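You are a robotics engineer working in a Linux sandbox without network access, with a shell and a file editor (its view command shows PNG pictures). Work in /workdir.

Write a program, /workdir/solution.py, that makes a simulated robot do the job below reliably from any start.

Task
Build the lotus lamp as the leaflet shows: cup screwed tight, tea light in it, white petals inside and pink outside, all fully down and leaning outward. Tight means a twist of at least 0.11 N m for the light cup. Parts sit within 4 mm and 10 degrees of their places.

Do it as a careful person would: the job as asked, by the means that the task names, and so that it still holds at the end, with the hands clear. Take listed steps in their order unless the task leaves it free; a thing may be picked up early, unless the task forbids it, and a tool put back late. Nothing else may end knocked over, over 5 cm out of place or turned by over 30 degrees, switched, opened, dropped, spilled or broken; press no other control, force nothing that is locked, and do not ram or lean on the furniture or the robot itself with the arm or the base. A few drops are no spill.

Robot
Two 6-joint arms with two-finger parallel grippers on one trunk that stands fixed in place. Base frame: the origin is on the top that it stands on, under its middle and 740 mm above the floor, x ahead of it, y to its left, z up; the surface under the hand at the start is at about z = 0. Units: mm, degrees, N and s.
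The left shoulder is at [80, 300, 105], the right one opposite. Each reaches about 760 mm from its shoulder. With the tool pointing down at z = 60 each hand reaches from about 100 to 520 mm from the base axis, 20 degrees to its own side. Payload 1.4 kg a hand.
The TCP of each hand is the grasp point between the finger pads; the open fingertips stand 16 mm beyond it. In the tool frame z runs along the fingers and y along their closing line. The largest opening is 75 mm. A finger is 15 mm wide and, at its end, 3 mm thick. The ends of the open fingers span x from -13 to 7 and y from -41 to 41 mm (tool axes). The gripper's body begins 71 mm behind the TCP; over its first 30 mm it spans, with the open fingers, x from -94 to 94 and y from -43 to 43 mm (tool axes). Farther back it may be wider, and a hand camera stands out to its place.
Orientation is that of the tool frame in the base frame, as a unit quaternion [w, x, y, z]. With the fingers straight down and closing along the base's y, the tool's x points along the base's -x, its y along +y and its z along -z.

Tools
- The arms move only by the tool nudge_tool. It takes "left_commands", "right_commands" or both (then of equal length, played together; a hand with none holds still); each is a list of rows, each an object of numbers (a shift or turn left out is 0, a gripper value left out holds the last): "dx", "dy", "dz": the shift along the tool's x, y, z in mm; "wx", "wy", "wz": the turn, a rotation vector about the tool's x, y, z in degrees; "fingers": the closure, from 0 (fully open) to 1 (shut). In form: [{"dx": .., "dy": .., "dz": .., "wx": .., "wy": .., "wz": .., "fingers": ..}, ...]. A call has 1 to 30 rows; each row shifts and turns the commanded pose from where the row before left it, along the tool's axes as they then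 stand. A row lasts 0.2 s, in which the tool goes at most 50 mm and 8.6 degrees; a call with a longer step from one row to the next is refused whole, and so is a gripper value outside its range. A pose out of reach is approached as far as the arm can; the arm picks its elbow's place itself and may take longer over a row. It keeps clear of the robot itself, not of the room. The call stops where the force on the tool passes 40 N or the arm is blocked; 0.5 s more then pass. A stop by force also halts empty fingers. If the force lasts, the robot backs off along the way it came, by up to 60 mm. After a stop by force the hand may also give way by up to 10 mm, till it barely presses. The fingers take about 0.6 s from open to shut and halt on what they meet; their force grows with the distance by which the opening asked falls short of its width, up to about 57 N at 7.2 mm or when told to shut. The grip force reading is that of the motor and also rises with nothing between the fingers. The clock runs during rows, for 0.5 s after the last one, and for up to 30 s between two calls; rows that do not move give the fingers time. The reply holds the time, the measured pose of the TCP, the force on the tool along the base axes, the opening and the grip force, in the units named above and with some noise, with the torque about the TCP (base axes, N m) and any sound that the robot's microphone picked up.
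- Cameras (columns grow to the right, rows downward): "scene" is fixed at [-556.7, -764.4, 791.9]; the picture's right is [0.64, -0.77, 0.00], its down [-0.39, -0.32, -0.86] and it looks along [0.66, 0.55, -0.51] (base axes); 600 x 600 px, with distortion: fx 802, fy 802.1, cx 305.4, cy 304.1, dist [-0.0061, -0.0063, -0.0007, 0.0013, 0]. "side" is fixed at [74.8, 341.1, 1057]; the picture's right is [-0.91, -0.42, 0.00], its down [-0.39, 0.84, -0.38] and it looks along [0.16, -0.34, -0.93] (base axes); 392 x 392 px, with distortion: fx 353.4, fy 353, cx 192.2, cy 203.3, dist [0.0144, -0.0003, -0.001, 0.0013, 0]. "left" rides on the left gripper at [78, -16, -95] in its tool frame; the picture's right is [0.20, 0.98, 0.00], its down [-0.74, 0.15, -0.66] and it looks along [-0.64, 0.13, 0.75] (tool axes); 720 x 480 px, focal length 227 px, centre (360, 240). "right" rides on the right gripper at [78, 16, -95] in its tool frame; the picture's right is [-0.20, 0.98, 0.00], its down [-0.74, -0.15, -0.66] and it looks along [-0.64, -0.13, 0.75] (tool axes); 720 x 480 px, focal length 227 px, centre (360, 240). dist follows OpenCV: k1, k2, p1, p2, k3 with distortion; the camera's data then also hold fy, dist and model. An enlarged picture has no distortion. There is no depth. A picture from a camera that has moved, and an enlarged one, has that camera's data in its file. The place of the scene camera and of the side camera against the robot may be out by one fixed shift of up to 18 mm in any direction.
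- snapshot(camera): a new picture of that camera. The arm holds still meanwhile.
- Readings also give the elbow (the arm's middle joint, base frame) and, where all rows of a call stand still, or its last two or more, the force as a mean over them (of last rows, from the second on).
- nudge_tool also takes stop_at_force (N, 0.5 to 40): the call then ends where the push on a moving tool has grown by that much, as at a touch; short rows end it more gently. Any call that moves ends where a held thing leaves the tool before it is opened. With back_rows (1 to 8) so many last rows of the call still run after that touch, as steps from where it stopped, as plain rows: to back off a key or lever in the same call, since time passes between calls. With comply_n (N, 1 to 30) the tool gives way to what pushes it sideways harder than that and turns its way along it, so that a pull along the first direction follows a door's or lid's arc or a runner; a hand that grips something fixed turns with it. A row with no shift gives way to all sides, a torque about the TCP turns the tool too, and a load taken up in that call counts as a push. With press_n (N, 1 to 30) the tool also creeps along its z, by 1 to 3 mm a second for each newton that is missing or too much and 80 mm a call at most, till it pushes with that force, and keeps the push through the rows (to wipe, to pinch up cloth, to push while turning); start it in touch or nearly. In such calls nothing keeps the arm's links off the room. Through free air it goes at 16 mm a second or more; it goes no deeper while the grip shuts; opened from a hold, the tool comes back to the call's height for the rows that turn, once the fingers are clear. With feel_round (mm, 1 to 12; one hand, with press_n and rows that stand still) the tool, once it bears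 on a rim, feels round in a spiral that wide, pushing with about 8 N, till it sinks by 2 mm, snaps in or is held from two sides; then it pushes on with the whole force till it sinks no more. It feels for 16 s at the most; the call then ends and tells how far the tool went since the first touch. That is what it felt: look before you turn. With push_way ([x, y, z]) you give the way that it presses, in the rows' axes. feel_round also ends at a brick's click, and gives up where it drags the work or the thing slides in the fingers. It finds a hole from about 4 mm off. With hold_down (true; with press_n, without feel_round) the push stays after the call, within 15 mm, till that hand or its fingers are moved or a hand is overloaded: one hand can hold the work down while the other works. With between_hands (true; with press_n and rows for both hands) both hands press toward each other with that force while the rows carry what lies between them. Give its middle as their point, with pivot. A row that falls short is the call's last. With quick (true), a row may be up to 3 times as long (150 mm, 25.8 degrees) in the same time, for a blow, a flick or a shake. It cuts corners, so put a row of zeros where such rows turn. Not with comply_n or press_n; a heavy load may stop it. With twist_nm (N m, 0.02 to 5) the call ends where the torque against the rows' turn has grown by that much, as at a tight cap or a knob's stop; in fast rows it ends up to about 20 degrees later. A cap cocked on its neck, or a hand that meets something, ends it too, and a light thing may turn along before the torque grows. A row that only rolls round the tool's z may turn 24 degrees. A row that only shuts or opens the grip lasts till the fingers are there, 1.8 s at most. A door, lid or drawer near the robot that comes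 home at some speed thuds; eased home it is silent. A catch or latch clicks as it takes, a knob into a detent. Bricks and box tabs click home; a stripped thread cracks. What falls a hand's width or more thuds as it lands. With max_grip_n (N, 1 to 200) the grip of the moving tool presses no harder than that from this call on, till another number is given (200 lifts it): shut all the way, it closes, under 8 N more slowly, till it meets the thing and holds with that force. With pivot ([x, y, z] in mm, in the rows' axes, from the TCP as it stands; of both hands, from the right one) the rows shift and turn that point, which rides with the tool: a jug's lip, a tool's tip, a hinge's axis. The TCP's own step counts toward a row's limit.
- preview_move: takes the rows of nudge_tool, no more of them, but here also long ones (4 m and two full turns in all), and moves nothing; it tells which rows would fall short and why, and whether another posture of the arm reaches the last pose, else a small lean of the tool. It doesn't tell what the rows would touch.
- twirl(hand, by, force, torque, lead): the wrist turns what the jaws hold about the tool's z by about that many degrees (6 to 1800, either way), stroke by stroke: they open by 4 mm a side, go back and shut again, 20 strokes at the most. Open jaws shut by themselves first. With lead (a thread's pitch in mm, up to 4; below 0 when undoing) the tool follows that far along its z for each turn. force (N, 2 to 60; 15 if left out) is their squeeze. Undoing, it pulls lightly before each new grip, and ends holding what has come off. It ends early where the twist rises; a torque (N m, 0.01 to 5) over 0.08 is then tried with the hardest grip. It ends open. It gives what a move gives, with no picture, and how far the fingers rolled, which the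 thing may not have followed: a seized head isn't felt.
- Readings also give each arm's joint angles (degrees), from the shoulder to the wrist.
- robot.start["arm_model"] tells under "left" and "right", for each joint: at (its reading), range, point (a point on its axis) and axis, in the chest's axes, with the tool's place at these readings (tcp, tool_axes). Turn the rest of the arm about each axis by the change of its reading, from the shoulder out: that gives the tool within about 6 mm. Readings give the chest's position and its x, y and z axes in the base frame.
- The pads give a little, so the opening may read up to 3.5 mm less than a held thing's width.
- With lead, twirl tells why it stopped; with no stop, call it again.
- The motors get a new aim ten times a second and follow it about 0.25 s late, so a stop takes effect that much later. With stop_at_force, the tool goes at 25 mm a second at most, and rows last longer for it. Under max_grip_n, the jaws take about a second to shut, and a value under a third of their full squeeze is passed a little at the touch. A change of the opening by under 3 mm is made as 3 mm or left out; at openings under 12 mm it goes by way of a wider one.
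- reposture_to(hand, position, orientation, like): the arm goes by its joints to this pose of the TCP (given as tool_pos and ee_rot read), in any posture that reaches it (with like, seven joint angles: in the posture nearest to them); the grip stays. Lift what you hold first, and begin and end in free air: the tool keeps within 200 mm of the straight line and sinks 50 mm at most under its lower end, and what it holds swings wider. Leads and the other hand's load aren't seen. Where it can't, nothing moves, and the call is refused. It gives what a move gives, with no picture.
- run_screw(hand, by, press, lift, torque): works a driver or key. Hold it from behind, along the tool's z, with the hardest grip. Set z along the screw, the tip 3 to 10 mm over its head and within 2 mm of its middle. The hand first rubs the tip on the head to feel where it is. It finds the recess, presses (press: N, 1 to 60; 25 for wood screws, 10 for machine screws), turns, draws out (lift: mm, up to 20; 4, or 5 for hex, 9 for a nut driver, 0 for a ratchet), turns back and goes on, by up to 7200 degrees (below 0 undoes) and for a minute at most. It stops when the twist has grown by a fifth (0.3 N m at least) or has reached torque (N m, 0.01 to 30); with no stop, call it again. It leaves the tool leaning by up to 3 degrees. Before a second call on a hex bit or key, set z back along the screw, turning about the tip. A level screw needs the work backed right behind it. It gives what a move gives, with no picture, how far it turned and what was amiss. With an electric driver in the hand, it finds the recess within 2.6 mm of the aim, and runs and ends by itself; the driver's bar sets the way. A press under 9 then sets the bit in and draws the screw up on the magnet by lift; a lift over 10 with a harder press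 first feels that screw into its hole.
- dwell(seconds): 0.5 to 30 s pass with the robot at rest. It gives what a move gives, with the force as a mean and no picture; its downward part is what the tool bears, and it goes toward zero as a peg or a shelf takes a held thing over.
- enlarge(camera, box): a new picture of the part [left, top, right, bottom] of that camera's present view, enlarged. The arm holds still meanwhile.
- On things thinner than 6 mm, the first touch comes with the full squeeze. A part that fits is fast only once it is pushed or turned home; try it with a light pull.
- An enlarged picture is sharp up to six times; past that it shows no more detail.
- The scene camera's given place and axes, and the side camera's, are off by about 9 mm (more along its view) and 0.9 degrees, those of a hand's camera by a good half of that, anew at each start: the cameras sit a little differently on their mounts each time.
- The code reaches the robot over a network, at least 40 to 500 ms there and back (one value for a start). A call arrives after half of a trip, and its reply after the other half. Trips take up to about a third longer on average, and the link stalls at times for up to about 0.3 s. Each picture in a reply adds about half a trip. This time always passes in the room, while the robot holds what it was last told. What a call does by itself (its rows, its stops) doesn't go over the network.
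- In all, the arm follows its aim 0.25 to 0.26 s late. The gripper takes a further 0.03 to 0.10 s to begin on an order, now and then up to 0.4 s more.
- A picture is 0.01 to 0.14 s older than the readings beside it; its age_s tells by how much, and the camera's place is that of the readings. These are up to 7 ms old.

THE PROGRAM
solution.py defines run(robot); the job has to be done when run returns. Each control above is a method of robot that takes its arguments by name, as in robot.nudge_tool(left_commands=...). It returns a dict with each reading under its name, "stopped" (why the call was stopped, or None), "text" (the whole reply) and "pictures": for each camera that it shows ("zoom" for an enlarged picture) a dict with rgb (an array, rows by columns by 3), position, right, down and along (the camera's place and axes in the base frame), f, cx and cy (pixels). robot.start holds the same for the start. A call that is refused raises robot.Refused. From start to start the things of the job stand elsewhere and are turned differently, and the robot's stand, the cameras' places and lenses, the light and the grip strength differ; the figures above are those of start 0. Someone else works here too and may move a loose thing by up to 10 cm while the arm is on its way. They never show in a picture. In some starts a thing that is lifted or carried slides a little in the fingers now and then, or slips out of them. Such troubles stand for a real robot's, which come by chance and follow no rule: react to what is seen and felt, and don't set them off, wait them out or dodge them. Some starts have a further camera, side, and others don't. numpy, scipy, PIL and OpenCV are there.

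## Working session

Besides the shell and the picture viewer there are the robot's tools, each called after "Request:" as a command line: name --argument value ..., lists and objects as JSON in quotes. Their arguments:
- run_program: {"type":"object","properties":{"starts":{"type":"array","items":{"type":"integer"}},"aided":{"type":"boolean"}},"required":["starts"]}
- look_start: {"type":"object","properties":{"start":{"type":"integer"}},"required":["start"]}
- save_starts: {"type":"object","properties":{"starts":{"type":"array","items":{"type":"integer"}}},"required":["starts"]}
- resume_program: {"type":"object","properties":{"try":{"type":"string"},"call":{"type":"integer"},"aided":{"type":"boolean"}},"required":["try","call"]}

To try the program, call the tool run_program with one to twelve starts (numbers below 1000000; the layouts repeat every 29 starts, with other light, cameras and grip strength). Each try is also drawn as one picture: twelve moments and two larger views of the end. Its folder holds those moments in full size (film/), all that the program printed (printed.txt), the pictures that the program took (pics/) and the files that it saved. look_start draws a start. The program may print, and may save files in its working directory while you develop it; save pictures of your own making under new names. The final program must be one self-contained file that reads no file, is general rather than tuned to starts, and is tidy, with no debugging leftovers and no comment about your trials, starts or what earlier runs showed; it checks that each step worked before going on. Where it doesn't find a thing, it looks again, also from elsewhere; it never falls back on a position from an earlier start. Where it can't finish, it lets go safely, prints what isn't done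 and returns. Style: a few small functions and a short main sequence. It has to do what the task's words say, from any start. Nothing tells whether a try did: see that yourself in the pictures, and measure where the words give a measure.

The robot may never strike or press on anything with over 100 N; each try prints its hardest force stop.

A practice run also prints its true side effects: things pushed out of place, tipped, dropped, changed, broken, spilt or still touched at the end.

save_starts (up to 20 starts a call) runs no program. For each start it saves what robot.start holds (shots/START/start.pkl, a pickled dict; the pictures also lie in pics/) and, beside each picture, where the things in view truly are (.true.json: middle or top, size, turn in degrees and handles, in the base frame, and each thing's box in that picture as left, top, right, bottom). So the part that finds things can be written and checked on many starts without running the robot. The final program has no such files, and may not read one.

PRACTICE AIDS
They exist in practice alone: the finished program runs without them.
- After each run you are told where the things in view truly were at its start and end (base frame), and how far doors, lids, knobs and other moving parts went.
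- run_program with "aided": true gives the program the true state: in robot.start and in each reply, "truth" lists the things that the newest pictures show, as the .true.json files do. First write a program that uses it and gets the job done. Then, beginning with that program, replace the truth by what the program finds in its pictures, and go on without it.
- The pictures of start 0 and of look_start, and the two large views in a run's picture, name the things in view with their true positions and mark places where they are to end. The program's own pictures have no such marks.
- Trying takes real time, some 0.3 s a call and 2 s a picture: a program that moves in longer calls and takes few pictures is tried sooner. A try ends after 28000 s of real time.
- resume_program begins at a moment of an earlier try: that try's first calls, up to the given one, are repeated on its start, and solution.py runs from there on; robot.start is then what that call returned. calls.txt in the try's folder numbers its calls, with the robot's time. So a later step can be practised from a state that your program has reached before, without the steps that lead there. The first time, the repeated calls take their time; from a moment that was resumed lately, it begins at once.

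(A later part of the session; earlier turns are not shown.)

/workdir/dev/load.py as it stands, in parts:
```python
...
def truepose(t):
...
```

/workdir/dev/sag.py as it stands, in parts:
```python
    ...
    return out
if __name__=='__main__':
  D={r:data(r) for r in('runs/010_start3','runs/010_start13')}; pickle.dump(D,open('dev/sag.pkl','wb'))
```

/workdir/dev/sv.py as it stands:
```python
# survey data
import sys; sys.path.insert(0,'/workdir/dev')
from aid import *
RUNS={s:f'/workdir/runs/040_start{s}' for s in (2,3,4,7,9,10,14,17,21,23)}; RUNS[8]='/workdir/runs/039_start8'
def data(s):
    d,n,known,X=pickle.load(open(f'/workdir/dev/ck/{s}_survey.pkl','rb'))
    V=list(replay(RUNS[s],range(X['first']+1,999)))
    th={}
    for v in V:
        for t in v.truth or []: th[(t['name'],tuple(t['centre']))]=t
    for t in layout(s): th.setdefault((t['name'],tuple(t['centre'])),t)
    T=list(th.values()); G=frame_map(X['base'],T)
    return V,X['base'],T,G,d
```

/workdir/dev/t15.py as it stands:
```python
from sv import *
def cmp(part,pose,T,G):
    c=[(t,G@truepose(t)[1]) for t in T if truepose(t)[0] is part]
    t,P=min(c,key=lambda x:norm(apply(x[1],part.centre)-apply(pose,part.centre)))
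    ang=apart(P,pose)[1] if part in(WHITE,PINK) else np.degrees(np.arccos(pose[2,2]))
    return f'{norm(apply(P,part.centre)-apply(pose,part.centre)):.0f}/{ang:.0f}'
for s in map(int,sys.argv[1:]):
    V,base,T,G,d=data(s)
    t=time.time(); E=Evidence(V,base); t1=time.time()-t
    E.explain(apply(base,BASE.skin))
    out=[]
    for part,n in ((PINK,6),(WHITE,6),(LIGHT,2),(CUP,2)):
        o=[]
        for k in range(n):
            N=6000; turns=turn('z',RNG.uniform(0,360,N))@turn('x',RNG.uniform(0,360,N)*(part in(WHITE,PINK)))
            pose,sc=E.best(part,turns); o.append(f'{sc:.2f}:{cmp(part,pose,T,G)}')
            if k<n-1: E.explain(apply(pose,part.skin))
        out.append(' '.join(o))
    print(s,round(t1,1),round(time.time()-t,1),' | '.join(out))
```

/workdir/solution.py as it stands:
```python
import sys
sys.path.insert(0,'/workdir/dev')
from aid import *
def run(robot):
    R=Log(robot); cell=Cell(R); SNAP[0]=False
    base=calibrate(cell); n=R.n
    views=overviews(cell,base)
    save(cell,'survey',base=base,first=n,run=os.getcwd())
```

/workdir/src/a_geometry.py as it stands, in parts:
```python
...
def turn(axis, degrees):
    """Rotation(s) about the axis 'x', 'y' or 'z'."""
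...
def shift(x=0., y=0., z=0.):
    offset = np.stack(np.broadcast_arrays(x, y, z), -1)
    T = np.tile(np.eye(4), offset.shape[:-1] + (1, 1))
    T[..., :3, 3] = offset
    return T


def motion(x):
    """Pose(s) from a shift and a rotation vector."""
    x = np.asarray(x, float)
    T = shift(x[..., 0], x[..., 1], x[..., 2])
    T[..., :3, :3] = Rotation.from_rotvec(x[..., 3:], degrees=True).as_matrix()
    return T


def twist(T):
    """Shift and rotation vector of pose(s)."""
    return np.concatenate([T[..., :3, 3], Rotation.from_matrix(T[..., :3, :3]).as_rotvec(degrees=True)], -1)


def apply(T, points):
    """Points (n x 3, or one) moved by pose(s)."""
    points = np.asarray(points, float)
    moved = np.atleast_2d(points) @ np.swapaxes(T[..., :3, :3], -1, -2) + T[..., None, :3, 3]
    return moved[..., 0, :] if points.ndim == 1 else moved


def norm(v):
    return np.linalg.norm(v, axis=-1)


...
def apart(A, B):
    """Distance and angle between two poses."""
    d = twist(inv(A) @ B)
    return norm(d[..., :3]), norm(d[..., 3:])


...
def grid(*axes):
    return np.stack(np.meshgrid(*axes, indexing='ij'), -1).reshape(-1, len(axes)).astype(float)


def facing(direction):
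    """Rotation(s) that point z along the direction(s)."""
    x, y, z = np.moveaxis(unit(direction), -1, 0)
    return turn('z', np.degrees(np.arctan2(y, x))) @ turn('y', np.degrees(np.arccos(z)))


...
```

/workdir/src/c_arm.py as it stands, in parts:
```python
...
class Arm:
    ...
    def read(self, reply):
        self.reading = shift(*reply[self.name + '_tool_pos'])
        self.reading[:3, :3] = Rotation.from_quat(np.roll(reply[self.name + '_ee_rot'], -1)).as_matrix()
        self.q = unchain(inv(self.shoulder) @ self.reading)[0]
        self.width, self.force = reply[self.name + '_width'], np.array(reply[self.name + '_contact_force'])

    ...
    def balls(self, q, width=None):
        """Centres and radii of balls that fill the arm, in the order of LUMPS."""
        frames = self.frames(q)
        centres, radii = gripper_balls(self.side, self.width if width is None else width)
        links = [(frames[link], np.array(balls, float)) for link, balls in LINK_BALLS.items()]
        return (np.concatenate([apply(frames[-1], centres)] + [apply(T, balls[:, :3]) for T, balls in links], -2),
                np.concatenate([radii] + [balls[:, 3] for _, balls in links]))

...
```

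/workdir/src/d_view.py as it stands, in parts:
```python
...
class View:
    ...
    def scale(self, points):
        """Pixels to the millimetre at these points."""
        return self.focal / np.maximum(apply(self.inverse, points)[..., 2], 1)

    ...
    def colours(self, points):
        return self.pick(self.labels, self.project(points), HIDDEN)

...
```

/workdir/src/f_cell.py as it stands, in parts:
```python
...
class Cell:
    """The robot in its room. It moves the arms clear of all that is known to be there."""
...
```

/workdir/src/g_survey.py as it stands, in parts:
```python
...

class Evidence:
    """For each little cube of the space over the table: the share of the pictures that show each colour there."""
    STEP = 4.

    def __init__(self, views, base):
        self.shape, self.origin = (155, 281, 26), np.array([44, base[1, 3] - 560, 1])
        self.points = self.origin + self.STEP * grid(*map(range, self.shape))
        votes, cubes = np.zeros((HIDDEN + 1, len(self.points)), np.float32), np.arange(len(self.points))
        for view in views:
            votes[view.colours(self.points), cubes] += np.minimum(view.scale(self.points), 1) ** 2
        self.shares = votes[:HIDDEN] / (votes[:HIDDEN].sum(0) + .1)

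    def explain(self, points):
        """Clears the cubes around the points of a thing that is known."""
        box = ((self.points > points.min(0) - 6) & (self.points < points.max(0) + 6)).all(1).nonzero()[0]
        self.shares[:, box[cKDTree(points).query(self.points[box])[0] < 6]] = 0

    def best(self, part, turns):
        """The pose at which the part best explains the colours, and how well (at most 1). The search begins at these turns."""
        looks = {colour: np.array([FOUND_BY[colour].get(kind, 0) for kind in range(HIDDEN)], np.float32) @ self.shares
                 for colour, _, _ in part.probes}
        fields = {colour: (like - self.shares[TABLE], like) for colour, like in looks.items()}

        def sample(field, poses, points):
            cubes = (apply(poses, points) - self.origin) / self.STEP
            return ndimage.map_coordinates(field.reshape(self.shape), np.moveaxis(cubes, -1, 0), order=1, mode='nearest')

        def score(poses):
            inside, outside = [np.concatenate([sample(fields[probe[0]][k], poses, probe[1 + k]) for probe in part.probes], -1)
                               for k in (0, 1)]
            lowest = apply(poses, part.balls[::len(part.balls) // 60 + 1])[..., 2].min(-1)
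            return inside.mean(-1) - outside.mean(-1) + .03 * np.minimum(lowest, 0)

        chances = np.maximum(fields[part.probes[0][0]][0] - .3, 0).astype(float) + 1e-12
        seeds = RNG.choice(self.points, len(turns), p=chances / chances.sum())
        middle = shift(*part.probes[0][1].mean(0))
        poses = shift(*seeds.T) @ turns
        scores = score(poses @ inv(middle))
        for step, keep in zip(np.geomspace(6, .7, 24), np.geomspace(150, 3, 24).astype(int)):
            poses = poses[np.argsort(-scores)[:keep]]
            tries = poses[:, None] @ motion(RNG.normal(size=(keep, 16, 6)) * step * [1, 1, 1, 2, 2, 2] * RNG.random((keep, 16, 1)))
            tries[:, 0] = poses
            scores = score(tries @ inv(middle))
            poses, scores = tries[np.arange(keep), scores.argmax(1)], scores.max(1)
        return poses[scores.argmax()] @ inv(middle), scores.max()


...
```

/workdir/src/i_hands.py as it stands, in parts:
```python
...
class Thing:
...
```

```bash
cd /workdir && python - <<'E'
p='src/a_geometry.py'; s=open(p).read()
s=s.replace("T[..., :3, :3] = Rotation.from_rotvec(x[..., 3:], degrees=True).as_matrix()","T.reshape(-1, 4, 4)[:, :3, :3] = Rotation.from_rotvec(x.reshape(-1, 6)[:, 3:], degrees=True).as_matrix()")
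open(p,'w').write(s)
E
cd dev; python t15.py 2 3 4 7 9 10 14 17 21 23 8
```

```text
2 1.1 3.4 0.80:2/13 0.77:2/14 0.81:2/12 0.67:5/4 0.81:3/6 0.47:200/97 | 0.63:273/172 0.86:2/6 0.71:4/175 0.68:6/5 0.66:11/171 0.86:4/7 | 0.77:3/10 0.50:109/17 | 0.73:2/6 0.59:149/7
3 1.1 3.5 0.79:5/4 0.79:7/15 0.63:3/4 0.75:2/14 0.57:9/171 0.50:16/3 | 0.83:4/9 0.80:4/15 0.57:18/172 0.71:3/177 0.56:369/73 0.53:243/109 | 0.71:3/1 0.50:190/11 | 0.77:4/9 0.58:267/9
4 0.9 3.4 0.69:2/5 0.88:3/13 0.72:3/1 0.79:3/2 0.51:9/171 0.51:16/9 | 0.86:4/4 0.86:5/4 0.66:15/176 0.53:266/149 0.52:22/152 0.61:273/153 | 0.79:3/3 0.53:370/14 | 0.84:3/14 0.58:303/8
7 1.0 3.5 0.77:5/14 0.79:4/11 0.77:1/5 0.75:2/5 0.59:5/165 0.49:16/166 | 0.60:12/173 0.64:12/177 0.54:358/56 0.58:194/62 0.53:212/171 0.73:3/4 | 0.72:2/7 0.45:436/24 | 0.81:1/6 0.57:171/6
9 1.1 3.6 0.82:4/5 0.83:5/8 0.53:271/101 0.76:2/8 0.67:7/7 0.56:206/93 | 0.82:2/11 0.63:344/102 0.57:356/121 0.60:362/82 0.64:359/80 0.58:396/41 | 0.65:3/3 0.61:420/20 | 0.82:4/13 0.58:203/26
10 1.1 3.5 0.73:1/3 0.88:1/8 0.85:3/6 0.59:2/14 0.81:4/6 0.59:12/7 | 0.89:2/5 0.71:12/7 0.83:4/5 0.50:22/173 0.86:3/6 0.88:1/5 | 0.74:4/13 0.57:131/10 | 0.88:2/8 0.57:133/6
14 1.0 3.3 0.79:3/3 0.81:2/9 0.83:0/14 0.60:15/178 0.55:35/162 0.79:2/9 | 0.72:4/175 0.65:14/5 0.85:2/5 0.65:2/176 0.78:4/11 0.60:494/66 | 0.73:1/6 0.60:674/42 | 0.82:2/5 0.69:694/7
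17 0.9 3.3 0.87:1/2 0.75:3/12 0.84:1/9 0.59:35/158 0.74:1/4 0.49:15/159 | 0.73:10/179 0.47:19/148 0.49:322/103 0.62:340/135 0.63:9/170 0.79:2/5 | 0.66:5/14 0.49:371/18 | 0.78:3/7 0.59:284/10
21 1.0 3.4 0.83:3/9 0.81:2/8 0.67:4/13 0.84:2/5 0.57:4/2 0.43:201/126 | 0.76:4/4 0.54:530/169 0.52:8/178 0.76:4/4 0.70:3/172 0.43:22/177 | 0.67:5/14 0.46:327/7 | 0.80:3/6 0.55:229/8
23 1.1 3.5 0.84:2/12 0.73:32/159 0.78:4/6 0.83:4/4 0.81:2/19 0.70:49/161 | 0.60:263/169 0.55:3/173 0.51:264/121 0.54:241/144 0.68:6/4 0.47:286/63 | 0.70:3/0 0.52:346/16 | 0.83:2/6 0.54:163/8
8 1.1 3.6 0.88:3/8 0.77:12/16 0.68:15/13 0.72:8/174 0.59:19/175 0.53:40/178 | 0.80:3/6 0.53:366/110 0.78:2/9 0.46:391/101 0.59:376/162 0.53:7/179 | 0.64:3/5 0.55:142/21 | 0.84:1/3 0.61:206/9
```

```bash
cd /workdir && python - <<'E'
p='src/g_survey.py'; s=open(p).read()
s=s[:s.index('    def best(self, part, turns):')]
s+='''    def fields(self, colour):
        """How well each cube fits the inside of a thing of that colour, and how badly its surroundings."""
        like = np.array([FOUND_BY[colour].get(kind, 0) for kind in range(HIDDEN)], np.float32) @ self.shares
        return (like - self.shares[TABLE]).reshape(self.shape), like.reshape(self.shape)

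    def best(self, part, near):
        """The pose near that point at which the part best explains the colours, and how well (at most 1)."""
        fields = [self.fields(colour) for colour, _, _ in part.probes]
        middle = shift(*-part.probes[0][1].mean(0))

        def sample(field, points):
            return ndimage.map_coordinates(field, np.moveaxis((points - self.origin) / self.STEP, -1, 0), order=1, mode='nearest')

        def score(poses):
            inside, outside = [np.concatenate([sample(field[k], apply(poses @ middle, probe[1 + k]))
                                               for field, probe in zip(fields, part.probes)], -1) for k in (0, 1)]
            lowest = apply(poses @ middle, part.balls[::len(part.balls) // 60 + 1])[..., 2].min(-1)
            return inside.mean(-1) - 1.3 * outside.mean(-1) + .03 * np.minimum(lowest, 0)

        seeds = near + RNG.normal(size=(5000, 3)) * [9, 9, 5]
        poses = shift(*seeds.T) @ turn('z', RNG.uniform(0, 360, len(seeds))) @ turn('x', RNG.uniform(0, 360, len(seeds)))
        scores = score(poses)
        for step, keep in zip(np.geomspace(6, 1, 30), np.geomspace(120, 6, 30).astype(int)):
            poses = poses[np.argsort(-scores)[:keep]]
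            tries = poses[:, None] @ motion(RNG.normal(size=(keep, 16, 6)) * step * [1, 1, 1, 2, 2, 3] * RNG.random((keep, 16, 1)))
            tries[:, 0] = poses
            scores = score(tries)
            poses, scores = tries[np.arange(keep), scores.argmax(1)], scores.max(1)
        return poses[scores.argmax()] @ middle, scores.max()

    def find(self, part, tries):
        """Poses at which the part may lie, with their scores, the likeliest first."""
        found, untried = [], np.ones(len(self.points), bool)
        for _ in range(tries):
            inside, like = self.fields(part.probes[0][0])
            blobs = ndimage.uniform_filter(inside, (6, 6, 3)) - 1.5 * ndimage.uniform_filter(like, (23, 23, 3))
            spot = self.points[(blobs.ravel() * untried).argmax()]
            pose, score = self.best(part, spot)
            untried &= norm(self.points[:, :2] - spot[:2]) > 15
            found.append((score, pose))
            self.explain(apply(pose, part.skin))
        return sorted(found, key=lambda item: -item[0])


FOUND_BY = dict(LOOKS, gold={YELLOW: 1, WOOD: 1})
'''
open(p,'w').write(s)
E
cat > dev/t15.py <<'E'
from sv import *
def cmp(part,pose,T,G):
    c=[(t,G@truepose(t)[1]) for t in T if truepose(t)[0] is part]
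    t,P=min(c,key=lambda x:norm(apply(x[1],part.centre)-apply(pose,part.centre)))
    ang=apart(P,pose)[1] if part in(WHITE,PINK) else np.degrees(np.arccos(pose[2,2]))
    d=norm(apply(P,part.centre)-apply(pose,part.centre))
    return f'{d:.0f}/{ang:.0f}' if d<40 else str(apply(pose,part.centre).astype(int)).replace(' ',',').replace(',,',',')
if __name__=='__main__':
  for s in map(int,sys.argv[1:]):
    V,base,T,G,d=data(s)
    t=time.time(); E=Evidence(V,base); t1=time.time()-t
    E.explain(apply(base,BASE.skin))
    out=[]; S=E.shares.copy()
    for part,n in ((PINK,7),(WHITE,9),(LIGHT,2),(CUP,2)):
        if part is LIGHT: E.shares=S
        out.append(' '.join(f'{sc:.2f}:{cmp(part,pose,T,G)}' for sc,pose in E.find(part,n)))
    print(s,round(t1,1),round(time.time()-t,1),'\n   '.join(out))
E
cd dev; python t15.py 2 3 7 9 10 17 23
```

```text
2 1.1 5.4 0.48:[589,-35,111] 0.47:[586,161,100] 0.45:[593,104,116] 0.34:[577,,0,69] 0.32:[548,-58,32] 0.31:[551,-12,31] 0.31:[579,-73,61]
   0.86:3/7 0.84:3/5 0.76:3/6 0.67:3/5 0.54:18/3 0.54:21/175 0.23:[274,52,31] 0.18:[157,308,12] 0.16:[164,180,13]
   0.75:5/11 -0.02:[152,168,29]
   0.44:[,266,-467,,16] 0.35:[,465,-463,,19]
3 1.1 5.3 0.60:3/5 0.43:[,596,-237,119] 0.41:[607,-98,107] 0.39:[599,-47,107] 0.36:[,574,-268,,37] 0.31:[,571,-212,,40] 0.25:[,594,-127,,60]
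   0.84:5/9 0.58:[,337,-677,,40] 0.57:[,271,-683,,36] 0.56:[,367,-681,,54] 0.55:[,311,-682,,34] 0.19:[392,286,14] 0.18:[242,-37,27] 0.18:[540,161,27] 0.10:[129,117,11]
   0.66:3/1 0.07:[363,279,15]
   0.75:15/169 0.44:[,264,-669,,19]
7 1.1 5.3 0.43:[601,41,102] 0.40:[590,-97,93] 0.40:[,563,-125,,38] 0.33:[592,91,96] 0.29:[595,-65,50] 0.25:[564,-75,19] 0.24:[584,-10,55]
   0.58:[,313,-550,,25] 0.55:[,349,-536,,28] 0.54:[,280,-536,,28] 0.53:[,593,-543,,62] 0.53:[,381,-533,,42] 0.47:[,15,-17,19] 0.22:[39,2,27] 0.17:[446,194,20] 0.15:[158,35,29]
   0.68:4/9 0.34:[,600,-540,,57]
   0.82:1/1 0.43:[,272,-516,,16]
9 1.0 5.0 0.52:[582,186,127] 0.50:[599,126,114] 0.49:[596,-11,107] 0.42:[574,95,76] 0.36:[569,-42,43] 0.34:[554,,8,37] 0.33:[587,23,61]
   0.76:2/2 0.57:2/5 0.55:[,348,-497,,28] 0.46:[,288,-473,,20] 0.41:[,599,-477,,81] 0.27:[517,421,34] 0.23:[158,240,25] 0.20:[179,484,10] 0.16:[172,336,10]
   0.35:[,582,-481,,71] 0.10:[533,417,17]
   0.84:13/163 0.67:[,37,-400,113]
10 0.9 4.9 0.67:0/8 0.46:[567,-80,110] 0.46:[562,113,109] 0.46:[571,62,108] 0.39:[,540,-107,,38] 0.34:[552,-43,67] 0.26:[525,-57,39]
   0.87:4/2 0.86:4/10 0.58:12/13 0.52:[,331,-550,,36] 0.35:[,546,-564,,56] 0.34:27/178 0.22:[505,410,10] 0.19:[352,376,20] 0.17:[164,380,11]
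   0.19:[352,387,28] 0.06:[487,396,13]
   0.88:1/9 0.38:[652,103,101]
17 0.9 5.1 0.68:13/172 0.46:[589,77,108] 0.43:[595,215,114] 0.42:[589,269,113] 0.34:[564,124,87] 0.33:[555,66,28] 0.30:[578,40,59]
   0.82:2/3 0.81:4/11 0.74:8/5 0.55:17/11 0.46:28/173 0.22:[,138,-200,,23] 0.19:[109,19,10] 0.17:[246,104,13] 0.15:[174,235,14]
   0.02:[144,17,19] -0.02:[268,107,27]
   0.82:12/150 0.45:7/173
23 0.9 5.2 0.64:32/11 0.61:[201,481,66] 0.49:[207,483,97] 0.45:[604,225,98] 0.37:[596,44,46] 0.32:[561,52,24] 0.31:[568,104,39]
   0.79:5/1 0.74:4/6 0.65:3/5 0.52:3/11 0.26:17/13 0.21:[378,606,10] 0.19:[215,219,23] 0.18:[182,449,18] 0.14:[254,316,20]
   0.68:4/12 0.05:[352,584,17]
   0.82:2/9 0.35:[,457,-364,,21]
```

```bash
cd /workdir && python - <<'E'
p='src/g_survey.py'; s=open(p).read()
s=s[:s.index('class Evidence:')]
s+='''class Evidence:
    """For each little cube of the space over the table: the share of the pictures that show each colour there."""
    STEP, SHAPE = 4., (160, 281, 26)

    def __init__(self, views, base):
        self.views, self.origin = views, np.array([24, base[1, 3] - 560, 1])
        points = self.origin + self.STEP * grid(*map(range, self.SHAPE))
        votes, cubes = np.zeros((HIDDEN + 1, len(points)), np.float32), np.arange(len(points))
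        for view in views:
            votes[view.colours(points), cubes] += np.minimum(view.scale(points), 1) ** 2
        self.shares = (votes[:HIDDEN] / (votes[:HIDDEN].sum(0) + .1)).reshape(HIDDEN, *self.SHAPE)
        self.points = points.reshape(*self.SHAPE, 3)

    def around(self, points):
        """The cubes next to these points."""
        marks = np.zeros(self.SHAPE, bool)
        marks[tuple(np.clip(np.rint((points - self.origin) / self.STEP).astype(int), 0, np.array(self.SHAPE) - 1).T)] = True
        return ndimage.maximum_filter(marks, 3)

    def explain(self, points):
        self.shares[:, self.around(points)] = 0

    def fields(self, colour):
        """How well each cube fits the inside of a thing of that colour, and how badly its surroundings."""
        like = sum(share * self.shares[kind] for kind, share in FOUND_BY[colour].items())
        return like - self.shares[TABLE], like

    def best(self, part, near):
        """The pose near that point at which the part best explains the colours, and how well (at most 1)."""
        fields = [self.fields(colour) for colour, _, _ in part.probes]
        middle = shift(*-part.probes[0][1].mean(0))

        def sample(field, points):
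            return ndimage.map_coordinates(field, np.moveaxis((points - self.origin) / self.STEP, -1, 0), order=1, mode='nearest')

        def score(poses):
            inside, outside = [np.concatenate([sample(field[k], apply(poses @ middle, probe[1 + k]))
                                               for field, probe in zip(fields, part.probes)], -1) for k in (0, 1)]
            lowest = apply(poses @ middle, part.balls[::len(part.balls) // 60 + 1])[..., 2].min(-1)
            return inside.mean(-1) - 1.3 * outside.mean(-1) + .03 * np.minimum(lowest, 0)

        seeds = near + RNG.normal(size=(5000, 3)) * [9, 9, 7]
        poses = shift(*seeds.T) @ turn('z', RNG.uniform(0, 360, len(seeds))) @ turn('x', RNG.uniform(0, 360, len(seeds)))
        scores = score(poses)
        for step, keep in zip(np.geomspace(6, 1, 30), np.geomspace(120, 6, 30).astype(int)):
            poses = poses[np.argsort(-scores)[:keep]]
            tries = poses[:, None] @ motion(RNG.normal(size=(keep, 16, 6)) * step * [1, 1, 1, 2, 2, 3] * RNG.random((keep, 16, 1)))
            tries[:, 0] = poses
            scores = score(tries)
            poses, scores = tries[np.arange(keep), scores.argmax(1)], scores.max(1)
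        return poses[scores.argmax()] @ middle, scores.max()

    def find(self, part, tries, allowed):
        """Poses at which the part may lie in the allowed places, with their scores, the likeliest first."""
        found, untried = [], allowed.copy()
        for _ in range(tries):
            inside, like = self.fields(part.probes[0][0])
            blobs = (ndimage.uniform_filter(inside, (6, 6, 3)) - .8 * ndimage.uniform_filter(like, (25, 25, 3)))[..., :17]
            spot = self.points[np.unravel_index((blobs * untried[..., None]).argmax(), blobs.shape)]
            untried &= norm(self.points[:, :, 0, :2] - spot[:2]) > 15
            pose, score = self.best(part, spot)
            if score > .35:
                found.append((score, pose))
                self.explain(apply(pose, part.skin))
        return sorted(found, key=lambda item: -item[0])

    def racks(self):
        """The poses of the wooden racks."""
        wood, poses = (self.shares[WOOD] - self.shares[TABLE])[..., 6], []
        for _ in range(3):
            blobs = ndimage.uniform_filter(wood, 47, mode='constant', cval=-1)
            x, y, _ = self.points[:, :, 0].reshape(-1, 3)[blobs.argmax()]
            fits = [fit(RACK, shift(x, y) @ turn('z', yaw), self.views, (9, 9, 1, .2, .2, 9), (16, 12, 8, 5, 3, 2)) for yaw in (0, 90)]
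            found = max(fits, key=lambda found: found.share)
            wood = np.where(norm(self.points[:, :, 0, :2] - (x, y)) < 130, -1, wood)
            print(round(blobs.max(),2),[round(f.share,2) for f in fits],end=' ')
            poses += [found.pose] * (blobs.max() > .6 and found.share > .5)
        return poses


FOUND_BY = dict(LOOKS, gold={YELLOW: 1, WOOD: 1})
'''
s=s.replace("poses += [found.pose] * (blobs.max() > .6 and found.share > .5)","poses += [found.pose] if blobs.max() > .6 and found.share > .5 else []")
open(p,'w').write(s)
E
cat > dev/t15.py <<'E'
from sv import *
def cmp(part,pose,T,G):
    c=[(t,G@truepose(t)[1]) for t in T if truepose(t)[0] is part]
    t,P=min(c,key=lambda x:norm(apply(x[1],part.centre)-apply(pose,part.centre)))
    ang=apart(P,pose)[1] if part in(WHITE,PINK) else np.degrees(np.arccos(pose[2,2]))
    d=norm(apply(P,part.centre)-apply(pose,part.centre))
    return f'{d:.0f}/{ang:.0f}' if d<40 else ','.join(map(str,apply(pose,part.centre).astype(int)))
if __name__=='__main__':
  for s in map(int,sys.argv[1:]):
    V,base,T,G,d=data(s)
    for v in V: v.slack=1.
    t=time.time(); E=Evidence(V,base); t1=time.time()-t
    racks=E.racks()
    for r in racks:
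        c=min((apply(G,np.array(t['centre'])) for t in T if 'rack' in t['name']),key=lambda c:norm(c-r[:3,3])); print((r[:3,3]-c+[0,0,14]).round(1),round(twist(r)[5],1),end=' ')
    print()
    E.explain(apply(base,BASE.skin)); E.explain(Cell.MAST)
    known=ndimage.maximum_filter(sum(E.around(apply(r,RACK.skin)).any(2) for r in racks)>0,3)
    lamp=norm(E.points[:,:,0,:2]-base[:2,3])<90
    foreign=(E.shares[TABLE][...,1]<.2)&~known&~lamp
    foreign=ndimage.maximum_filter(ndimage.minimum_filter(foreign,20,mode='nearest'),24)
    out=[]
    for part,n in ((PINK,7),(WHITE,8),(LIGHT,2),(CUP,2)):
        out.append(' '.join(f'{sc:.2f}:{cmp(part,pose,T,G)}' for sc,pose in E.find(part,n,~foreign&~lamp&~(known&(part is CUP)))))
    print(s,round(t1,1),round(time.time()-t,1),' | '.join(out))
E
cd dev; python t15.py 2 3 4 7 9 10 14 17 21 23 8
```

```text
0.91 [np.float64(0.92), np.float64(0.65)] 0.88 [np.float64(0.77), np.float64(0.5)] -0.1 [np.float64(0.03), np.float64(0.03)] [-0.2 -0.  -2.2] 0.3 [ 2.   1.6 -2.4] 0.2 
2 1.3 5.3 0.79:2/13 0.78:2/8 0.78:1/13 0.76:2/20 0.68:2/5 0.53:18/7 0.36:28/163 | 0.84:3/6 0.83:4/6 0.76:3/5 0.72:2/6 0.64:2/4 0.54:19/3 0.50:26/175 | 0.75:5/11 0.51:231,-218,26 | 0.35:465,-464,19
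0.89 [np.float64(0.89), np.float64(0.6)] 0.88 [np.float64(0.84), np.float64(0.52)] -0.2 [np.float64(0.03), np.float64(0.02)] [ 1.1 -3.3 -5. ] 0.2 [-1.5 -0.6 -3.3] 0.1 
3 1.3 5.1 0.84:3/10 0.76:4/1 0.72:2/17 0.60:3/5 | 0.84:5/8 0.81:3/4 0.81:2/14 0.62:335,-680,35 0.59:261,-687,36 0.59:293,-683,35 0.45:19/16 | 0.66:3/1 0.47:212,-346,29 | 0.76:15/169 0.39:263,-658,22
0.88 [np.float64(0.87), np.float64(0.56)] 0.87 [np.float64(0.91), np.float64(0.48)] -0.15 [np.float64(0.04), np.float64(0.03)] [ 2.   2.1 -3.4] -0.1 [-0.2 -1.4 -2.6] -0.1 
4 1.0 4.5 0.87:3/14 0.76:3/7 0.74:3/4 0.68:1/8 0.67:3/5 0.47:39/166 0.43:25/178 | 0.84:6/5 0.83:5/3 0.73:8/5 0.62:14/177 0.59:3/7 0.58:13/176 | 0.76:4/8 0.43:414,-277,73 | 0.85:4/33 0.42:453,-661,26
0.92 [np.float64(0.92), np.float64(0.55)] 0.86 [np.float64(0.75), np.float64(0.13)] -0.11 [np.float64(0.03), np.float64(0.03)] [ 1.   0.1 -3.7] 0.2 [ 1.   0.8 -3.4] 0.4 
7 1.1 4.9 0.79:1/11 0.76:5/10 0.76:5/17 0.73:2/4 0.73:1/6 0.38:14/13 | 0.84:5/2 0.82:2/4 0.80:6/5 0.74:3/9 0.57:343,-529,25 0.55:280,-536,29 0.53:593,-542,62 | 0.68:3/1 0.38:158,-210,25 | 0.82:15/171 0.41:272,-503,32
0.92 [np.float64(0.9), np.float64(0.53)] 0.9 [np.float64(0.82), np.float64(0.47)] -0.2 [np.float64(0.1), np.float64(0.11)] [ 0.2 -0.5 -3.7] 0.3 [ 3.4  1.1 -3. ] 0.3 
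9 1.2 5.1 0.82:2/11 0.82:3/7 0.81:4/5 0.76:3/10 0.72:1/7 0.49:18/170 | 0.76:3/2 0.76:4/7 0.75:3/3 0.74:3/11 0.57:3/5 0.44:289,-480,20 0.41:599,-477,80 | 0.62:9/26 0.44:341,-480,36 | 0.84:13/163
0.87 [np.float64(0.92), np.float64(0.54)] 0.84 [np.float64(0.8), np.float64(0.46)] -0.07 [np.float64(0.02), np.float64(0.02)] [ 1.  -1.1 -4. ] 0.1 [ 1.1  2.2 -4.4] 0.1 
10 1.0 4.7 0.87:1/9 0.84:1/8 0.79:3/3 0.72:1/4 0.67:0/8 0.52:13/9 0.45:30/177 | 0.88:2/4 0.87:1/5 0.87:4/2 0.84:3/7 0.80:3/7 0.65:14/16 0.36:547,-531,67 | 0.71:4/12 0.68:303,-246,45 | 0.88:1/7
0.89 [np.float64(0.86), np.float64(0.52)] 0.87 [np.float64(0.89), np.float64(0.55)] -0.17 [np.float64(0.04), np.float64(0.03)] [ 1.3  0.8 -3. ] 0.2 [ 0.4 -2.1 -3.6] 0.6 
14 1.2 4.8 0.81:2/6 0.80:0/14 0.77:1/4 0.77:3/3 0.61:2/7 0.48:20/7 0.42:15/13 | 0.86:1/5 0.81:2/5 0.80:3/5 0.80:2/6 0.75:2/8 0.53:26/179 0.49:18/173 | 0.68:2/6 | 0.80:2/5 0.60:65,588,61
0.92 [np.float64(0.94), np.float64(0.54)] 0.77 [np.float64(0.82), np.float64(0.5)] -0.13 [np.float64(0.05), np.float64(0.05)] [ 1.6 -1.3 -4.9] 0.5 [-0.6  1.9 -3.7] 0.8 
17 1.2 4.8 0.86:2/1 0.81:1/9 0.73:3/9 0.69:3/11 0.69:1/4 0.58:37/159 | 0.82:2/3 0.81:4/10 0.78:2/12 0.74:2/4 0.74:7/6 0.53:17/9 0.40:25/157 | 0.60:8/19 0.41:345,-251,45 | 0.82:12/150
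0.94 [np.float64(0.94), np.float64(0.56)] 0.9 [np.float64(0.81), np.float64(0.6)] -0.15 [np.float64(0.04), np.float64(0.04)] [ 2.7  1.  -1.1] -0.2 [ 0.7  2.4 -2.6] -0.1 
21 1.1 4.5 0.82:4/8 0.82:2/4 0.78:1/12 0.62:4/14 | 0.82:4/4 0.79:5/17 0.71:5/4 0.71:4/5 0.67:6/4 0.43:18/17 | 0.66:4/13 | 0.79:14/171
0.9 [np.float64(0.89), np.float64(0.52)] 0.88 [np.float64(0.84), np.float64(0.6)] -0.17 [np.float64(0.03), np.float64(0.03)] [ 2.7 -0.4 -4.4] 0.3 [-0.5  1.7 -4.1] 0.1 
23 1.1 4.7 0.84:1/8 0.81:4/7 0.77:195,469,51 0.75:3/8 0.63:203,481,78 0.57:25/152 0.40:279,322,60 | 0.79:5/2 0.74:4/6 0.65:3/7 0.62:3/5 0.52:3/12 0.38:18/6 0.36:25/180 | 0.68:4/12 | 0.81:2/8 0.35:457,-363,22
0.92 [np.float64(0.81), np.float64(0.53)] 0.87 [np.float64(0.81), np.float64(0.54)] -0.22 [np.float64(0.04), np.float64(0.03)] [ 0.5  0.7 -3.1] -0.0 [ 2.3  1.2 -2.8] -0.1 
8 1.1 4.5 0.87:3/8 0.82:9/11 0.63:141,476,65 0.60:3/7 0.48:25/30 0.45:402,687,43 0.42:40/170 | 0.78:4/11 0.73:3/12 0.72:2/6 0.65:3/2 0.61:3/8 0.43:326,-282,27 0.38:273,-307,21 |  | 0.83:2/10
```

```bash
cd /workdir && python - <<'E'
p='src/g_survey.py'; s=open(p).read()
s=s.replace('''    def around(self, points):
        """The cubes next to these points."""''','''    def around(self, points):
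        """The cubes next to these points, and those a little over and under them."""''')
s=s.replace("ndimage.maximum_filter(marks, 3)","ndimage.maximum_filter(marks, (3, 3, 11))")
a=s.index('    def find(self'); b=s.index('    def racks(self')
s=s[:a]+'''    def find(self, parts, tries, allowed):
        """Things of these kinds, all of one colour, that may lie in the allowed places, each with its score."""
        found, untried = [], allowed.copy()
        for _ in range(tries):
            inside, like = self.fields(parts[0].probes[0][0])
            blobs = ndimage.uniform_filter(inside, (6, 6, 3)) - .8 * ndimage.uniform_filter(like, (25, 25, 3))
            blobs = np.where(untried[..., None], blobs[..., :17], -1)
            spot = self.points[np.unravel_index(blobs.argmax(), blobs.shape)]
            untried &= norm(self.points[:, :, 0, :2] - spot[:2]) > 15
            pose, score, part = max(((*self.best(part, spot), part) for part in parts), key=lambda item: item[1])
            if score > .35:
                found.append((score, Thing(part, pose)))
                self.explain(apply(pose, part.skin))
        return found

'''+s[b:]
s=s.replace("            print(round(blobs.max(),2),[round(f.share,2) for f in fits],end=' ')\n","")
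s=s.replace("poses += [found.pose] if","poses += [shift(*found.pose[:2, 3]) @ turn('z', twist(found.pose)[5])] if")
s=s.replace("+ .03 * np.minimum(lowest, 0)","+ .03 * np.minimum(lowest, 0) + .05 * poses[..., 2, 2]")
open(p,'w').write(s)
E
cat > dev/t15.py <<'E'
from sv import *
def cmp(part,pose,T,G):
    c=[(t,G@truepose(t)[1]) for t in T if truepose(t)[0] is part]
    t,P=min(c,key=lambda x:norm(apply(x[1],part.centre)-apply(pose,part.centre)))
    ang=apart(P,pose)[1] if part in(WHITE,PINK) else np.degrees(np.arccos(pose[2,2]))
    d=norm(apply(P,part.centre)-apply(pose,part.centre))
    return f'{d:.0f}/{ang:.0f}' if d<40 else ','.join(map(str,apply(pose,part.centre).astype(int)))
def flipped(part,pose):
    if part in (WHITE,PINK):
        tip=apply(part.knee,[0,0,part.length]); F=shift(*part.centre)@facing(tip)
        return pose@F@turn('z',180)@inv(F)
    return pose@shift(*part.centre)@turn('x',180)@shift(*-part.centre)
if __name__=='__main__':
  for s in map(int,sys.argv[1:]):
    V,base,T,G,d=data(s); SNAP[0]=False
    for v in V: v.slack=1.
    t=time.time(); E=Evidence(V,base); t1=time.time()-t
    racks=E.racks()
    E.explain(apply(base,BASE.skin)); E.explain(Cell.MAST)
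    known=ndimage.maximum_filter(sum(E.around(apply(r,RACK.skin)).any(2) for r in racks)>0,3)
    lamp=norm(E.points[:,:,0,:2]-base[:2,3])<90
    foreign=(E.shares[TABLE][...,1]<.2)&~known&~lamp
    foreign=ndimage.maximum_filter(ndimage.minimum_filter(foreign,20,mode='nearest'),24)
    print(s)
    for parts,n in (([PINK],7),([WHITE,LIGHT],8),([CUP],2)):
        out=[]
        for sc,th in E.find(parts,n,~foreign&~lamp&~(known&(parts[0] is CUP))):
            fs=[fit(th.part,p,V,(6,6,6,10,10,10),(8,6,4,3,2,2)) for p in (th.pose,flipped(th.part,th.pose))]
            f=max(fs,key=lambda f:f.share)
            out.append(f'{th.part.name[0]}{sc:.2f}:{cmp(th.part,th.pose,T,G)} [{fs[0].share:.2f} {fs[1].share:.2f}] {cmp(th.part,f.pose,T,G)}')
        print('   ',' | '.join(out))
    print(round(time.time()-t,1))
E
cd dev; python t15.py 2 3 4 21 23 8
```

```text
2
    p0.81:2/8 [0.84 0.37] 3/2 | p0.71:2/5 [0.85 0.43] 2/3 | p0.82:2/12 [0.87 0.53] 4/2 | p0.80:2/13 [0.86 0.47] 2/5 | p0.79:2/19 [0.94 0.64] 3/9
    w0.83:3/5 [0.83 0.59] 4/1 | t0.80:4/11 [0.78 0.70] 4/3 | w0.82:4/5 [0.82 0.49] 5/3 | w0.80:3/4 [0.70 0.38] 2/1 | w0.75:3/5 [0.71 0.55] 3/5 | w0.65:1/2 [0.66 0.58] 4/4 | w0.41:534,162,50 [0.26 0.28] 536,168,50
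    c0.38:463,-465,16 [0.26 0.24] 474,-466,7 | c0.37:411,-465,17 [0.17 0.15] 415,-467,13
8.1
3
    p0.78:4/1 [0.80 0.55] 7/4 | p0.87:3/11 [0.77 0.47] 3/6 | p0.65:3/5 [0.61 0.40] 2/2 | p0.74:2/16 [0.68 0.57] 2/10 | p0.80:5/21 [0.82 0.59] 6/10
    t0.71:3/0 [0.63 0.66] 24/174 | w0.83:4/6 [0.66 0.55] 6/9 | w0.60:261,-687,36 [0.30 0.36] 257,-691,35 | w0.60:297,-683,34 [0.16 0.25] 307,-682,35 | w0.58:341,-686,32 [0.28 0.29] 330,-684,15 | w0.81:3/4 [0.64 0.41] 4/2 | w0.83:2/15 [0.70 0.69] 4/7 | w0.78:3/4 [0.61 0.56] 3/7
    c0.80:4/13 [0.56 0.55] 5/10 | c0.36:459,-665,17 [0.40 0.39] 470,-666,8
8.2
4
    p0.77:4/4 [0.75 0.41] 3/3 | p0.90:3/13 [0.86 0.49] 4/6 | p0.71:1/11 [0.78 0.39] 3/6 | p0.79:3/7 [0.77 0.60] 5/2 | p0.72:3/6 [0.72 0.48] 3/1 | p0.37:320,270,63 [0.11 0.50] 16/176
    t0.80:4/4 [0.69 0.69] 19/174 | w0.83:6/5 [0.65 0.56] 7/5 | w0.64:11/180 [0.38 0.39] 17/175 | w0.72:8/5 [0.53 0.43] 10/6 | w0.82:5/4 [0.54 0.44] 5/4 | w0.58:3/179 [0.43 0.55] 1/8 | w0.40:106,485,54 [0.15 0.12] 107,483,49
    c0.90:3/15 [0.56 0.55] 6/9 | c0.43:458,-648,21 [0.28 0.35] 459,-655,20
8.3
21
    p0.81:1/10 [0.79 0.51] 4/4 | p0.84:2/3 [0.81 0.44] 5/4 | p0.84:3/6 [0.84 0.55] 5/2 | p0.64:4/13 [0.64 0.48] 3/8 | p0.56:6/9 [0.59 0.27] 5/4
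    t0.71:4/12 [0.63 0.63] 5/2 | w0.81:4/4 [0.59 0.45] 6/3 | w0.70:5/3 [0.70 0.41] 5/3 | w0.70:3/6 [0.65 0.43] 4/3 | w0.80:6/15 [0.79 0.59] 6/13 | w0.66:6/5 [0.49 0.41] 6/5 | t0.50:100,-371,60 [0.33 0.25] 99,-366,60
    c0.84:3/6 [0.47 0.47] 4/9 | c0.44:474,-380,16 [0.34 0.30] 475,-373,9
8.0
23
    p0.76:193,465,49 [0.85 0.77] 4/1 | p0.78:3/8 [0.78 0.49] 4/4 | p0.88:2/7 [0.82 0.48] 2/5 | p0.77:4/14 [0.86 0.77] 3/3 | p0.81:3/19 [0.82 0.48] 2/12 | p0.69:3/8 [0.79 0.59] 4/6
    t0.73:4/12 [0.71 0.68] 4/3 | w0.78:5/3 [0.83 0.49] 5/2 | w0.64:3/7 [0.61 0.47] 6/4 | w0.74:4/6 [0.86 0.52] 3/1 | w0.57:2/11 [0.58 0.39] 2/2 | w0.63:3/4 [0.56 0.52] 5/6 | w0.44:64,788,25 [0.25 0.31] 61,786,19
    c0.86:2/7 [0.61 0.56] 4/5 | c0.37:457,-363,16 [0.40 0.33] 466,-361,8
8.4
8
    p0.86:5/9 [0.81 0.62] 3/10 | p0.65:140,477,63 [0.39 0.38] 11/171 | p0.52:3/6 [0.75 0.64] 1/2 | p0.49:402,687,42 [0.53 0.44] 17/173 | p0.65:3/22 [0.82 0.52] 0/10 | p0.90:3/9 [0.75 0.67] 2/4 | p0.42:37/165 [0.45 0.52] 16/175
    w0.60:3/9 [0.64 0.44] 3/3 | w0.63:2/7 [0.57 0.49] 2/3 | w0.78:4/11 [0.67 0.60] 2/6 | w0.64:4/2 [0.66 0.44] 4/3 | w0.71:2/5 [0.70 0.58] 4/5 | w0.35:603,-285,83 [0.23 0.23] 605,-285,75 | w0.36:339,-287,32 [0.28 0.22] 338,-286,37
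    c0.88:1/5 [0.55 0.48] 3/7
8.5
```

```bash
cd /workdir; for d in runs/040_*; do echo $d $(stat -c '%y' $d/solution.py | cut -c12-19) $(stat -c '%w' $d/log.txt | cut -c12-19) $(stat -c '%y' $d/log.txt | cut -c12-19) $(stat -c '%y' $d/film.png | cut -c12-19); done; sed -n 1,30p runs/040_start21/log.txt | cut -c1-220
```

```text
runs/040_start10 10:01:43 10:01:44 10:08:26 00:00:00
runs/040_start14 10:00:28 10:00:29 10:08:12 00:00:00
runs/040_start17 09:59:04 09:59:05 10:07:31 00:00:00
runs/040_start2 09:58:57 09:58:58 10:06:42 00:00:00
runs/040_start21 10:01:28 10:01:29 10:09:16 00:00:00
runs/040_start23 09:59:03 09:59:04 10:07:22 00:00:00
runs/040_start3 10:00:21 10:00:22 10:07:39 00:00:00
runs/040_start4 10:00:15 10:00:16 10:07:16 00:00:00
runs/040_start7 10:00:35 10:00:36 10:07:21 00:00:00
runs/040_start9 09:59:10 09:59:11 10:08:26 00:00:00
#1 t=2.5 nudge_tool right n=8  [244.0, -482.8, 230.9] F [0.7, -0.9, 2.5] M [0.06, 0.06, 0.02] w 75.0 0.1 
    lag [-0.04  1.24 -2.83] [ 0.22  0.41 -0.17] q [-45. -25. 105.  60.   0.   0.]
#2 t=4.5 nudge_tool left n=5  [385.9, 197.3, 189.3] F [4.9, 0.6, 1.9] M [0.09, -0.07, 0.01] w 75.0 0.1 
    lag [ 2.01 -0.36  0.88] [ 0.07 -0.01 -0.18] q [ -0.  19.  74.  83.  34. -14.]
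#4 t=7.4 nudge_tool left n=5  [389.8, 239.1, 143.3] F [0.3, -0.1, 1.8] M [-0.04, 0.01, 0.0] w 75.0 0.0 
    lag [-1.23  0.6   2.41] [-0.43 -0.31 -0.17] q [ -4.  20.  77.  81.   4. -34.]
    fit base [5] moved [  5.04   2.85 -10.99   0.59   1.43   0.27] share 0.29 n 90 shifts [0.]
    fit base [5] moved [ 0.42  0.28 -1.91 -0.28  0.2   0.02] share 1.00 n 310 shifts [0.]
    fit base [5] moved [-0.01  0.    0.02  0.04  0.04  0.99] share 0.98 n 305 shifts [0.]
#6 t=14.0 nudge_tool left n=23  [314.4, 183.2, 176.1] F [0.8, -0.1, 1.3] M [0.0, 0.09, -0.05] w 75.0 0.0 
    lag [ 0.06  0.12 -0.39] [-0.34  0.32  0.18] q [-42. -44. 145.  30. -15. 110.]
    fit base [7] moved [ 1.44 -1.81 -8.63 -0.11  1.03  1.  ] share 0.95 n 293 shifts [0.]
    fit base [7] moved [ 0.54 -0.04 -2.07  0.38 -1.1  -0.16] share 0.96 n 298 shifts [0.]
    fit base [7] moved [-0.01 -0.02 -0.01  0.03  0.03 -1.01] share 0.95 n 295 shifts [0.]
#8 t=20.5 nudge_tool left n=23  [244.8, 485.5, 235.9] F [-0.7, -0.7, -3.1] M [0.05, 0.0, 0.0] w 75.0 0.1 
    lag [0.76 1.46 2.17] [ 0.39  0.2  -0.18] q [ 45. -25. 104.  60.  -0.   0.]
#9 t=25.2 nudge_tool right n=18  [368.6, 150.4, 178.0] F [-1.0, -0.9, -0.2] M [-0.09, -0.02, 0.0] w 75.0 0.1 
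    lag [-1.12 -4.15 -1.55] [-0.79 -0.01 -0.62] q [ 47.  17. 104.  -5. -13.  85.]
    fit base [10] moved [ 1.04  2.99 -2.51 -4.37  6.28 -0.67] share 0.15 n 39 shifts [0.]
    fit base [10] moved [ 0.13  0.4  -1.31  0.53 -0.43 -2.15] share 0.93 n 289 shifts [0.]
    fit base [10] moved [-0.01 -0.01 -0.01 -0.04  0.   -1.01] share 0.93 n 288 shifts [0.]
#11 t=28.0 nudge_tool right n=5  [441.3, 142.9, 173.2] F [-3.9, -4.1, -1.6] M [0.02, -0.02, 0.03] w 75.0 0.1 
    lag [ 0.68 -0.1   1.5 ] [ 0.14 -0.5   0.14] q [ 44.  35.  63.  42.  -4. 104.]
    fit base [12] moved [ 3.9   2.86 -5.23 -0.92  3.28 -1.33] share 1.00 n 310 shifts [0.]
    fit base [12] moved [-0.02  0.53 -2.15 -0.5   0.1  -1.38] share 1.00 n 310 shifts [0.]
    fit base [12] moved [ 0.01  0.01 -0.05 -0.01  0.05  1.  ] share 1.00 n 310 shifts [0.]
#13 t=30.8 nudge_tool right n=5  [355.1, 105.6, 157.9] F [-6.6, -4.4, -2.0] M [-0.02, -0.06, -0.02] w 75.0 0.1 
    lag [ 0.89 -1.82 -1.88] [-0.24 -0.46 -0.45] q [ 40.  46.  44.  82. -32.  95.]
    fit base [14] moved [ 7.77  2.16 -6.33 -1.69  2.8  -1.22] share 0.99 n 287 shifts [0.]
    fit base [14] moved [ 0.14  0.2  -1.87  1.23  0.6   1.72] share 0.99 n 287 shifts [0.]
```

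```bash
cd /workdir && for r in 015 016 017 018 019; do echo == $r; cut -c1-230 runs/${r}_start0/printed.txt | head -24; done
```

```text
== 015
cup [196.07 183.67  -1.77  -0.2   -2.49  -2.05] [195.54 185.98   0.     0.     0.    -0.62] 0.6941176470588235 118
-0.2079116908177595 185 2.9873215284047916
[196.03 183.63  -2.3   -0.19  -2.3   -1.79] 0.7237354085603113
w 44.3
inhand [ 4.28 -0.17 -5.7  -0.72  0.25 -0.48] 0.5
first 40.0 145
base [ 0.91  0.37  0.32 -0.14  0.13  0.17] 0.7466666666666667
cup rel base [-2.92 -0.77 73.01  0.12 -1.48 34.44]
other: base [-0.6   0.6  -0.88 -0.01 -0.02 -0.06] cup [-1.91 -0.47 72.53 -1.66 -1.15 34.91] 0.28
other: base [-0.61  0.56 -0.77  0.   -0.   -0.02] cup [-1.93 -0.48 72.53 -1.49 -0.87 34.7 ] 0.28
[(' base', [387.0, 7.0, 32.0], 94.0, 0), ('t cup', [384.0, 6.0, 87.0], -81.0, 0)]
checkpoint over call 64
== 016
66 [(' base', [387.0, 7.0, 32.0], 94.0, 0), ('t cup', [385.0, 7.0, 79.0], -81.0, 0)] z [384.3   3.9  64.4] F [ 4.1 -4.6  0.5] None
63 [(' base', [387.0, 7.0, 32.0], 94.0, 0), ('t cup', [386.0, 6.0, 76.0], -81.0, 0)] z [385.    3.9  61.9] F [ 4.2 -2.8  1.5] None
61 [(' base', [387.0, 7.0, 32.0], 94.0, 0), ('t cup', [386.0, 7.0, 74.0], -81.0, 0)] z [384.7   3.8  59.4] F [ 4.5 -3.7  1.2] None
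None
turned [(' base', [387.0, 7.0, 32.0], 94.0, 0), ('t cup', [387.0, 7.0, 75.0], 149.0, 0)] z [385.6   3.   60.4] F [-4.7  3.7 -2.6] None
back [(' base', [387.0, 7.0, 32.0], 94.0, 0), ('t cup', [387.0, 7.0, 71.0], 149.0, 0)] z [385.    3.3  61.4] F [-5.   4.7 -2.5] None
None
turned [(' base', [387.0, 7.0, 32.0], 94.0, 0), ('t cup', [387.0, 7.0, 70.0], 21.0, 0)] z [385.3   4.8  60.8] F [-6.8  5.8  0.9] None
back [(' base', [387.0, 7.0, 32.0], 94.0, 0), ('t cup', [387.0, 7.0, 70.0], 22.0, 0)] z [385.2   4.7  60. ] F [ 5.4 -4.6  0.4] None
None
turned [(' base', [387.0, 7.0, 32.0], 94.0, 0), ('t cup', [387.0, 7.0, 70.0], -107.0, 0)] z [385.7   5.   60.1] F [-7.8  3.9 -0.4] None
back [(' base', [387.0, 7.0, 32.0], 94.0, 0), ('t cup', [387.0, 7.0, 70.0], -107.0, 0)] z [386.6   3.9  61.3] F [-4.5  4.5 -1.4] None
None
turned [(' base', [387.0, 7.0, 32.0], 94.0, 0), ('t cup', [387.0, 7.0, 70.0], 123.0, 0)] z [385.9   4.4  60.5] F [ 1.8 -2.   0.4] None
back [(' base', [387.0, 7.0, 32.0], 94.0, 0), ('t cup', [387.0, 7.0, 70.0], 123.0, 0)] z [387.4   4.4  61.2] F [-4.6  3.5 -2. ] None
None
turned [(' base', [387.0, 7.0, 32.0], 94.0, 0), ('t cup', [387.0, 7.0, 69.0], -5.0, 0)] z [385.3   4.1  60.2] F [-2.1  1.4  0.4] None
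back [(' base', [387.0, 7.0, 32.0], 94.0, 0), ('t cup', [387.0, 7.0, 69.0], -5.0, 0)] z [387.3   4.8  61.5] F [-4.4  4.1 -1.9] None
checkpoint scr call 105
== 017
None [([387.0, 7.0, 32.0], 94.0), ([387.0, 7.0, 69.0], -134.0)] M [0.05, 0.12, 0.05] 67
None [([387.0, 7.0, 32.0], 94.0), ([387.0, 7.0, 68.0], 98.0)] M [-0.16, -0.31, 0.09] 68
None [([387.0, 8.0, 32.0], 93.0), ([387.0, 8.0, 68.0], -31.0)] M [0.12, 0.05, 0.1] 68
checkpoint scr2 call 123
None [([387.0, 8.0, 32.0], 93.0), ([387.0, 8.0, 67.0], -160.0)] M [0.05, 0.11, 0.03] 68
stopped in row 10 (left hand): the torque grew by the amount asked; the commanded pose is now the measured one [([387.0, 8.0, 32.0], 93.0), ([387.0, 8.0, 67.0], 160.0)] M [0.05, -0.03, -0.13] -18
stopped in row 3 (left hand): the torque grew by the amount asked; the commanded pose is now the measured one [([387.0, 8.0, 32.0], 93.0), ([387.0, 8.0, 67.0], 152.0)] M [-0.09, 0.02, -0.16] -55
stopped in row 3 (left hand): the torque grew by the amount asked; the commanded pose is now the measured one [([387.0, 8.0, 32.0], 93.0), ([387.0, 8.0, 67.0], 149.0)] M [0.02, 0.04, -0.1] -56
== 018
0.15 stopped in row 3 ( [([387.0, 8.0, 32.0], 93.0), ([387.0, 8.0, 67.0], 149.0)] M [-0.02, 0.0, -0.13] -59 []
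0.2 stopped in row 4 ( [([387.0, 8.0, 32.0], 93.0), ([387.0, 8.0, 67.0], 149.0)] M [0.04, -0.02, -0.1] -57 []
0.25 stopped in row 3 ( [([387.0, 7.0, 32.0], 93.0), ([387.0, 7.0, 67.0], 149.0)] M [-0.04, -0.02, -0.01] -58 []
0.3 stopped in row 3 ( [([387.0, 7.0, 32.0], 93.0), ([387.0, 7.0, 67.0], 149.0)] M [0.03, 0.03, -0.01] -58 []
0.4 stopped in row 4 ( [([387.0, 7.0, 32.0], 93.0), ([387.0, 7.0, 67.0], 149.0)] M [-0.08, -0.11, -0.08] -57 []
0.6 None [([392.0, 6.0, 32.0], 77.0), ([392.0, 6.0, 67.0], 132.0)] M [0.0, -0.03, 0.43] -38 []
== 019
[ 1.05  2.38  0.03 -0.19  0.09 -0.32]
light rel [-0.85  2.52 88.79  1.28  1.44  1.37] 0.6705202312138728 [(' base', [387.0, 8.0, 32.0], 93.0, 0), ('light', [386.0, 10.0, 109.0], -101.0, 0)]
84 [-0.23  0.78 83.39] [('light', [386.0, 9.0, 104.0], -102.0, 2)]
78 [-0.5   0.4  78.01] [('light', [386.0, 9.0, 99.0], -102.0, 2)]
72 [ 0.14  0.01 72.92] [('light', [386.0, 8.0, 94.0], -102.0, 2)]
68 [ 0.11  0.5  71.84] [('light', [386.0, 8.0, 93.0], -103.0, 2)]
66 [ 0.15  0.04 71.37] [('light', [386.0, 8.0, 93.0], -103.0, 3)]
[(' base', [387.0, 8.0, 32.0], 93.0, 0), ('light', [386.0, 8.0, 92.0], -103.0, 0)]
checkpoint light call 180
```

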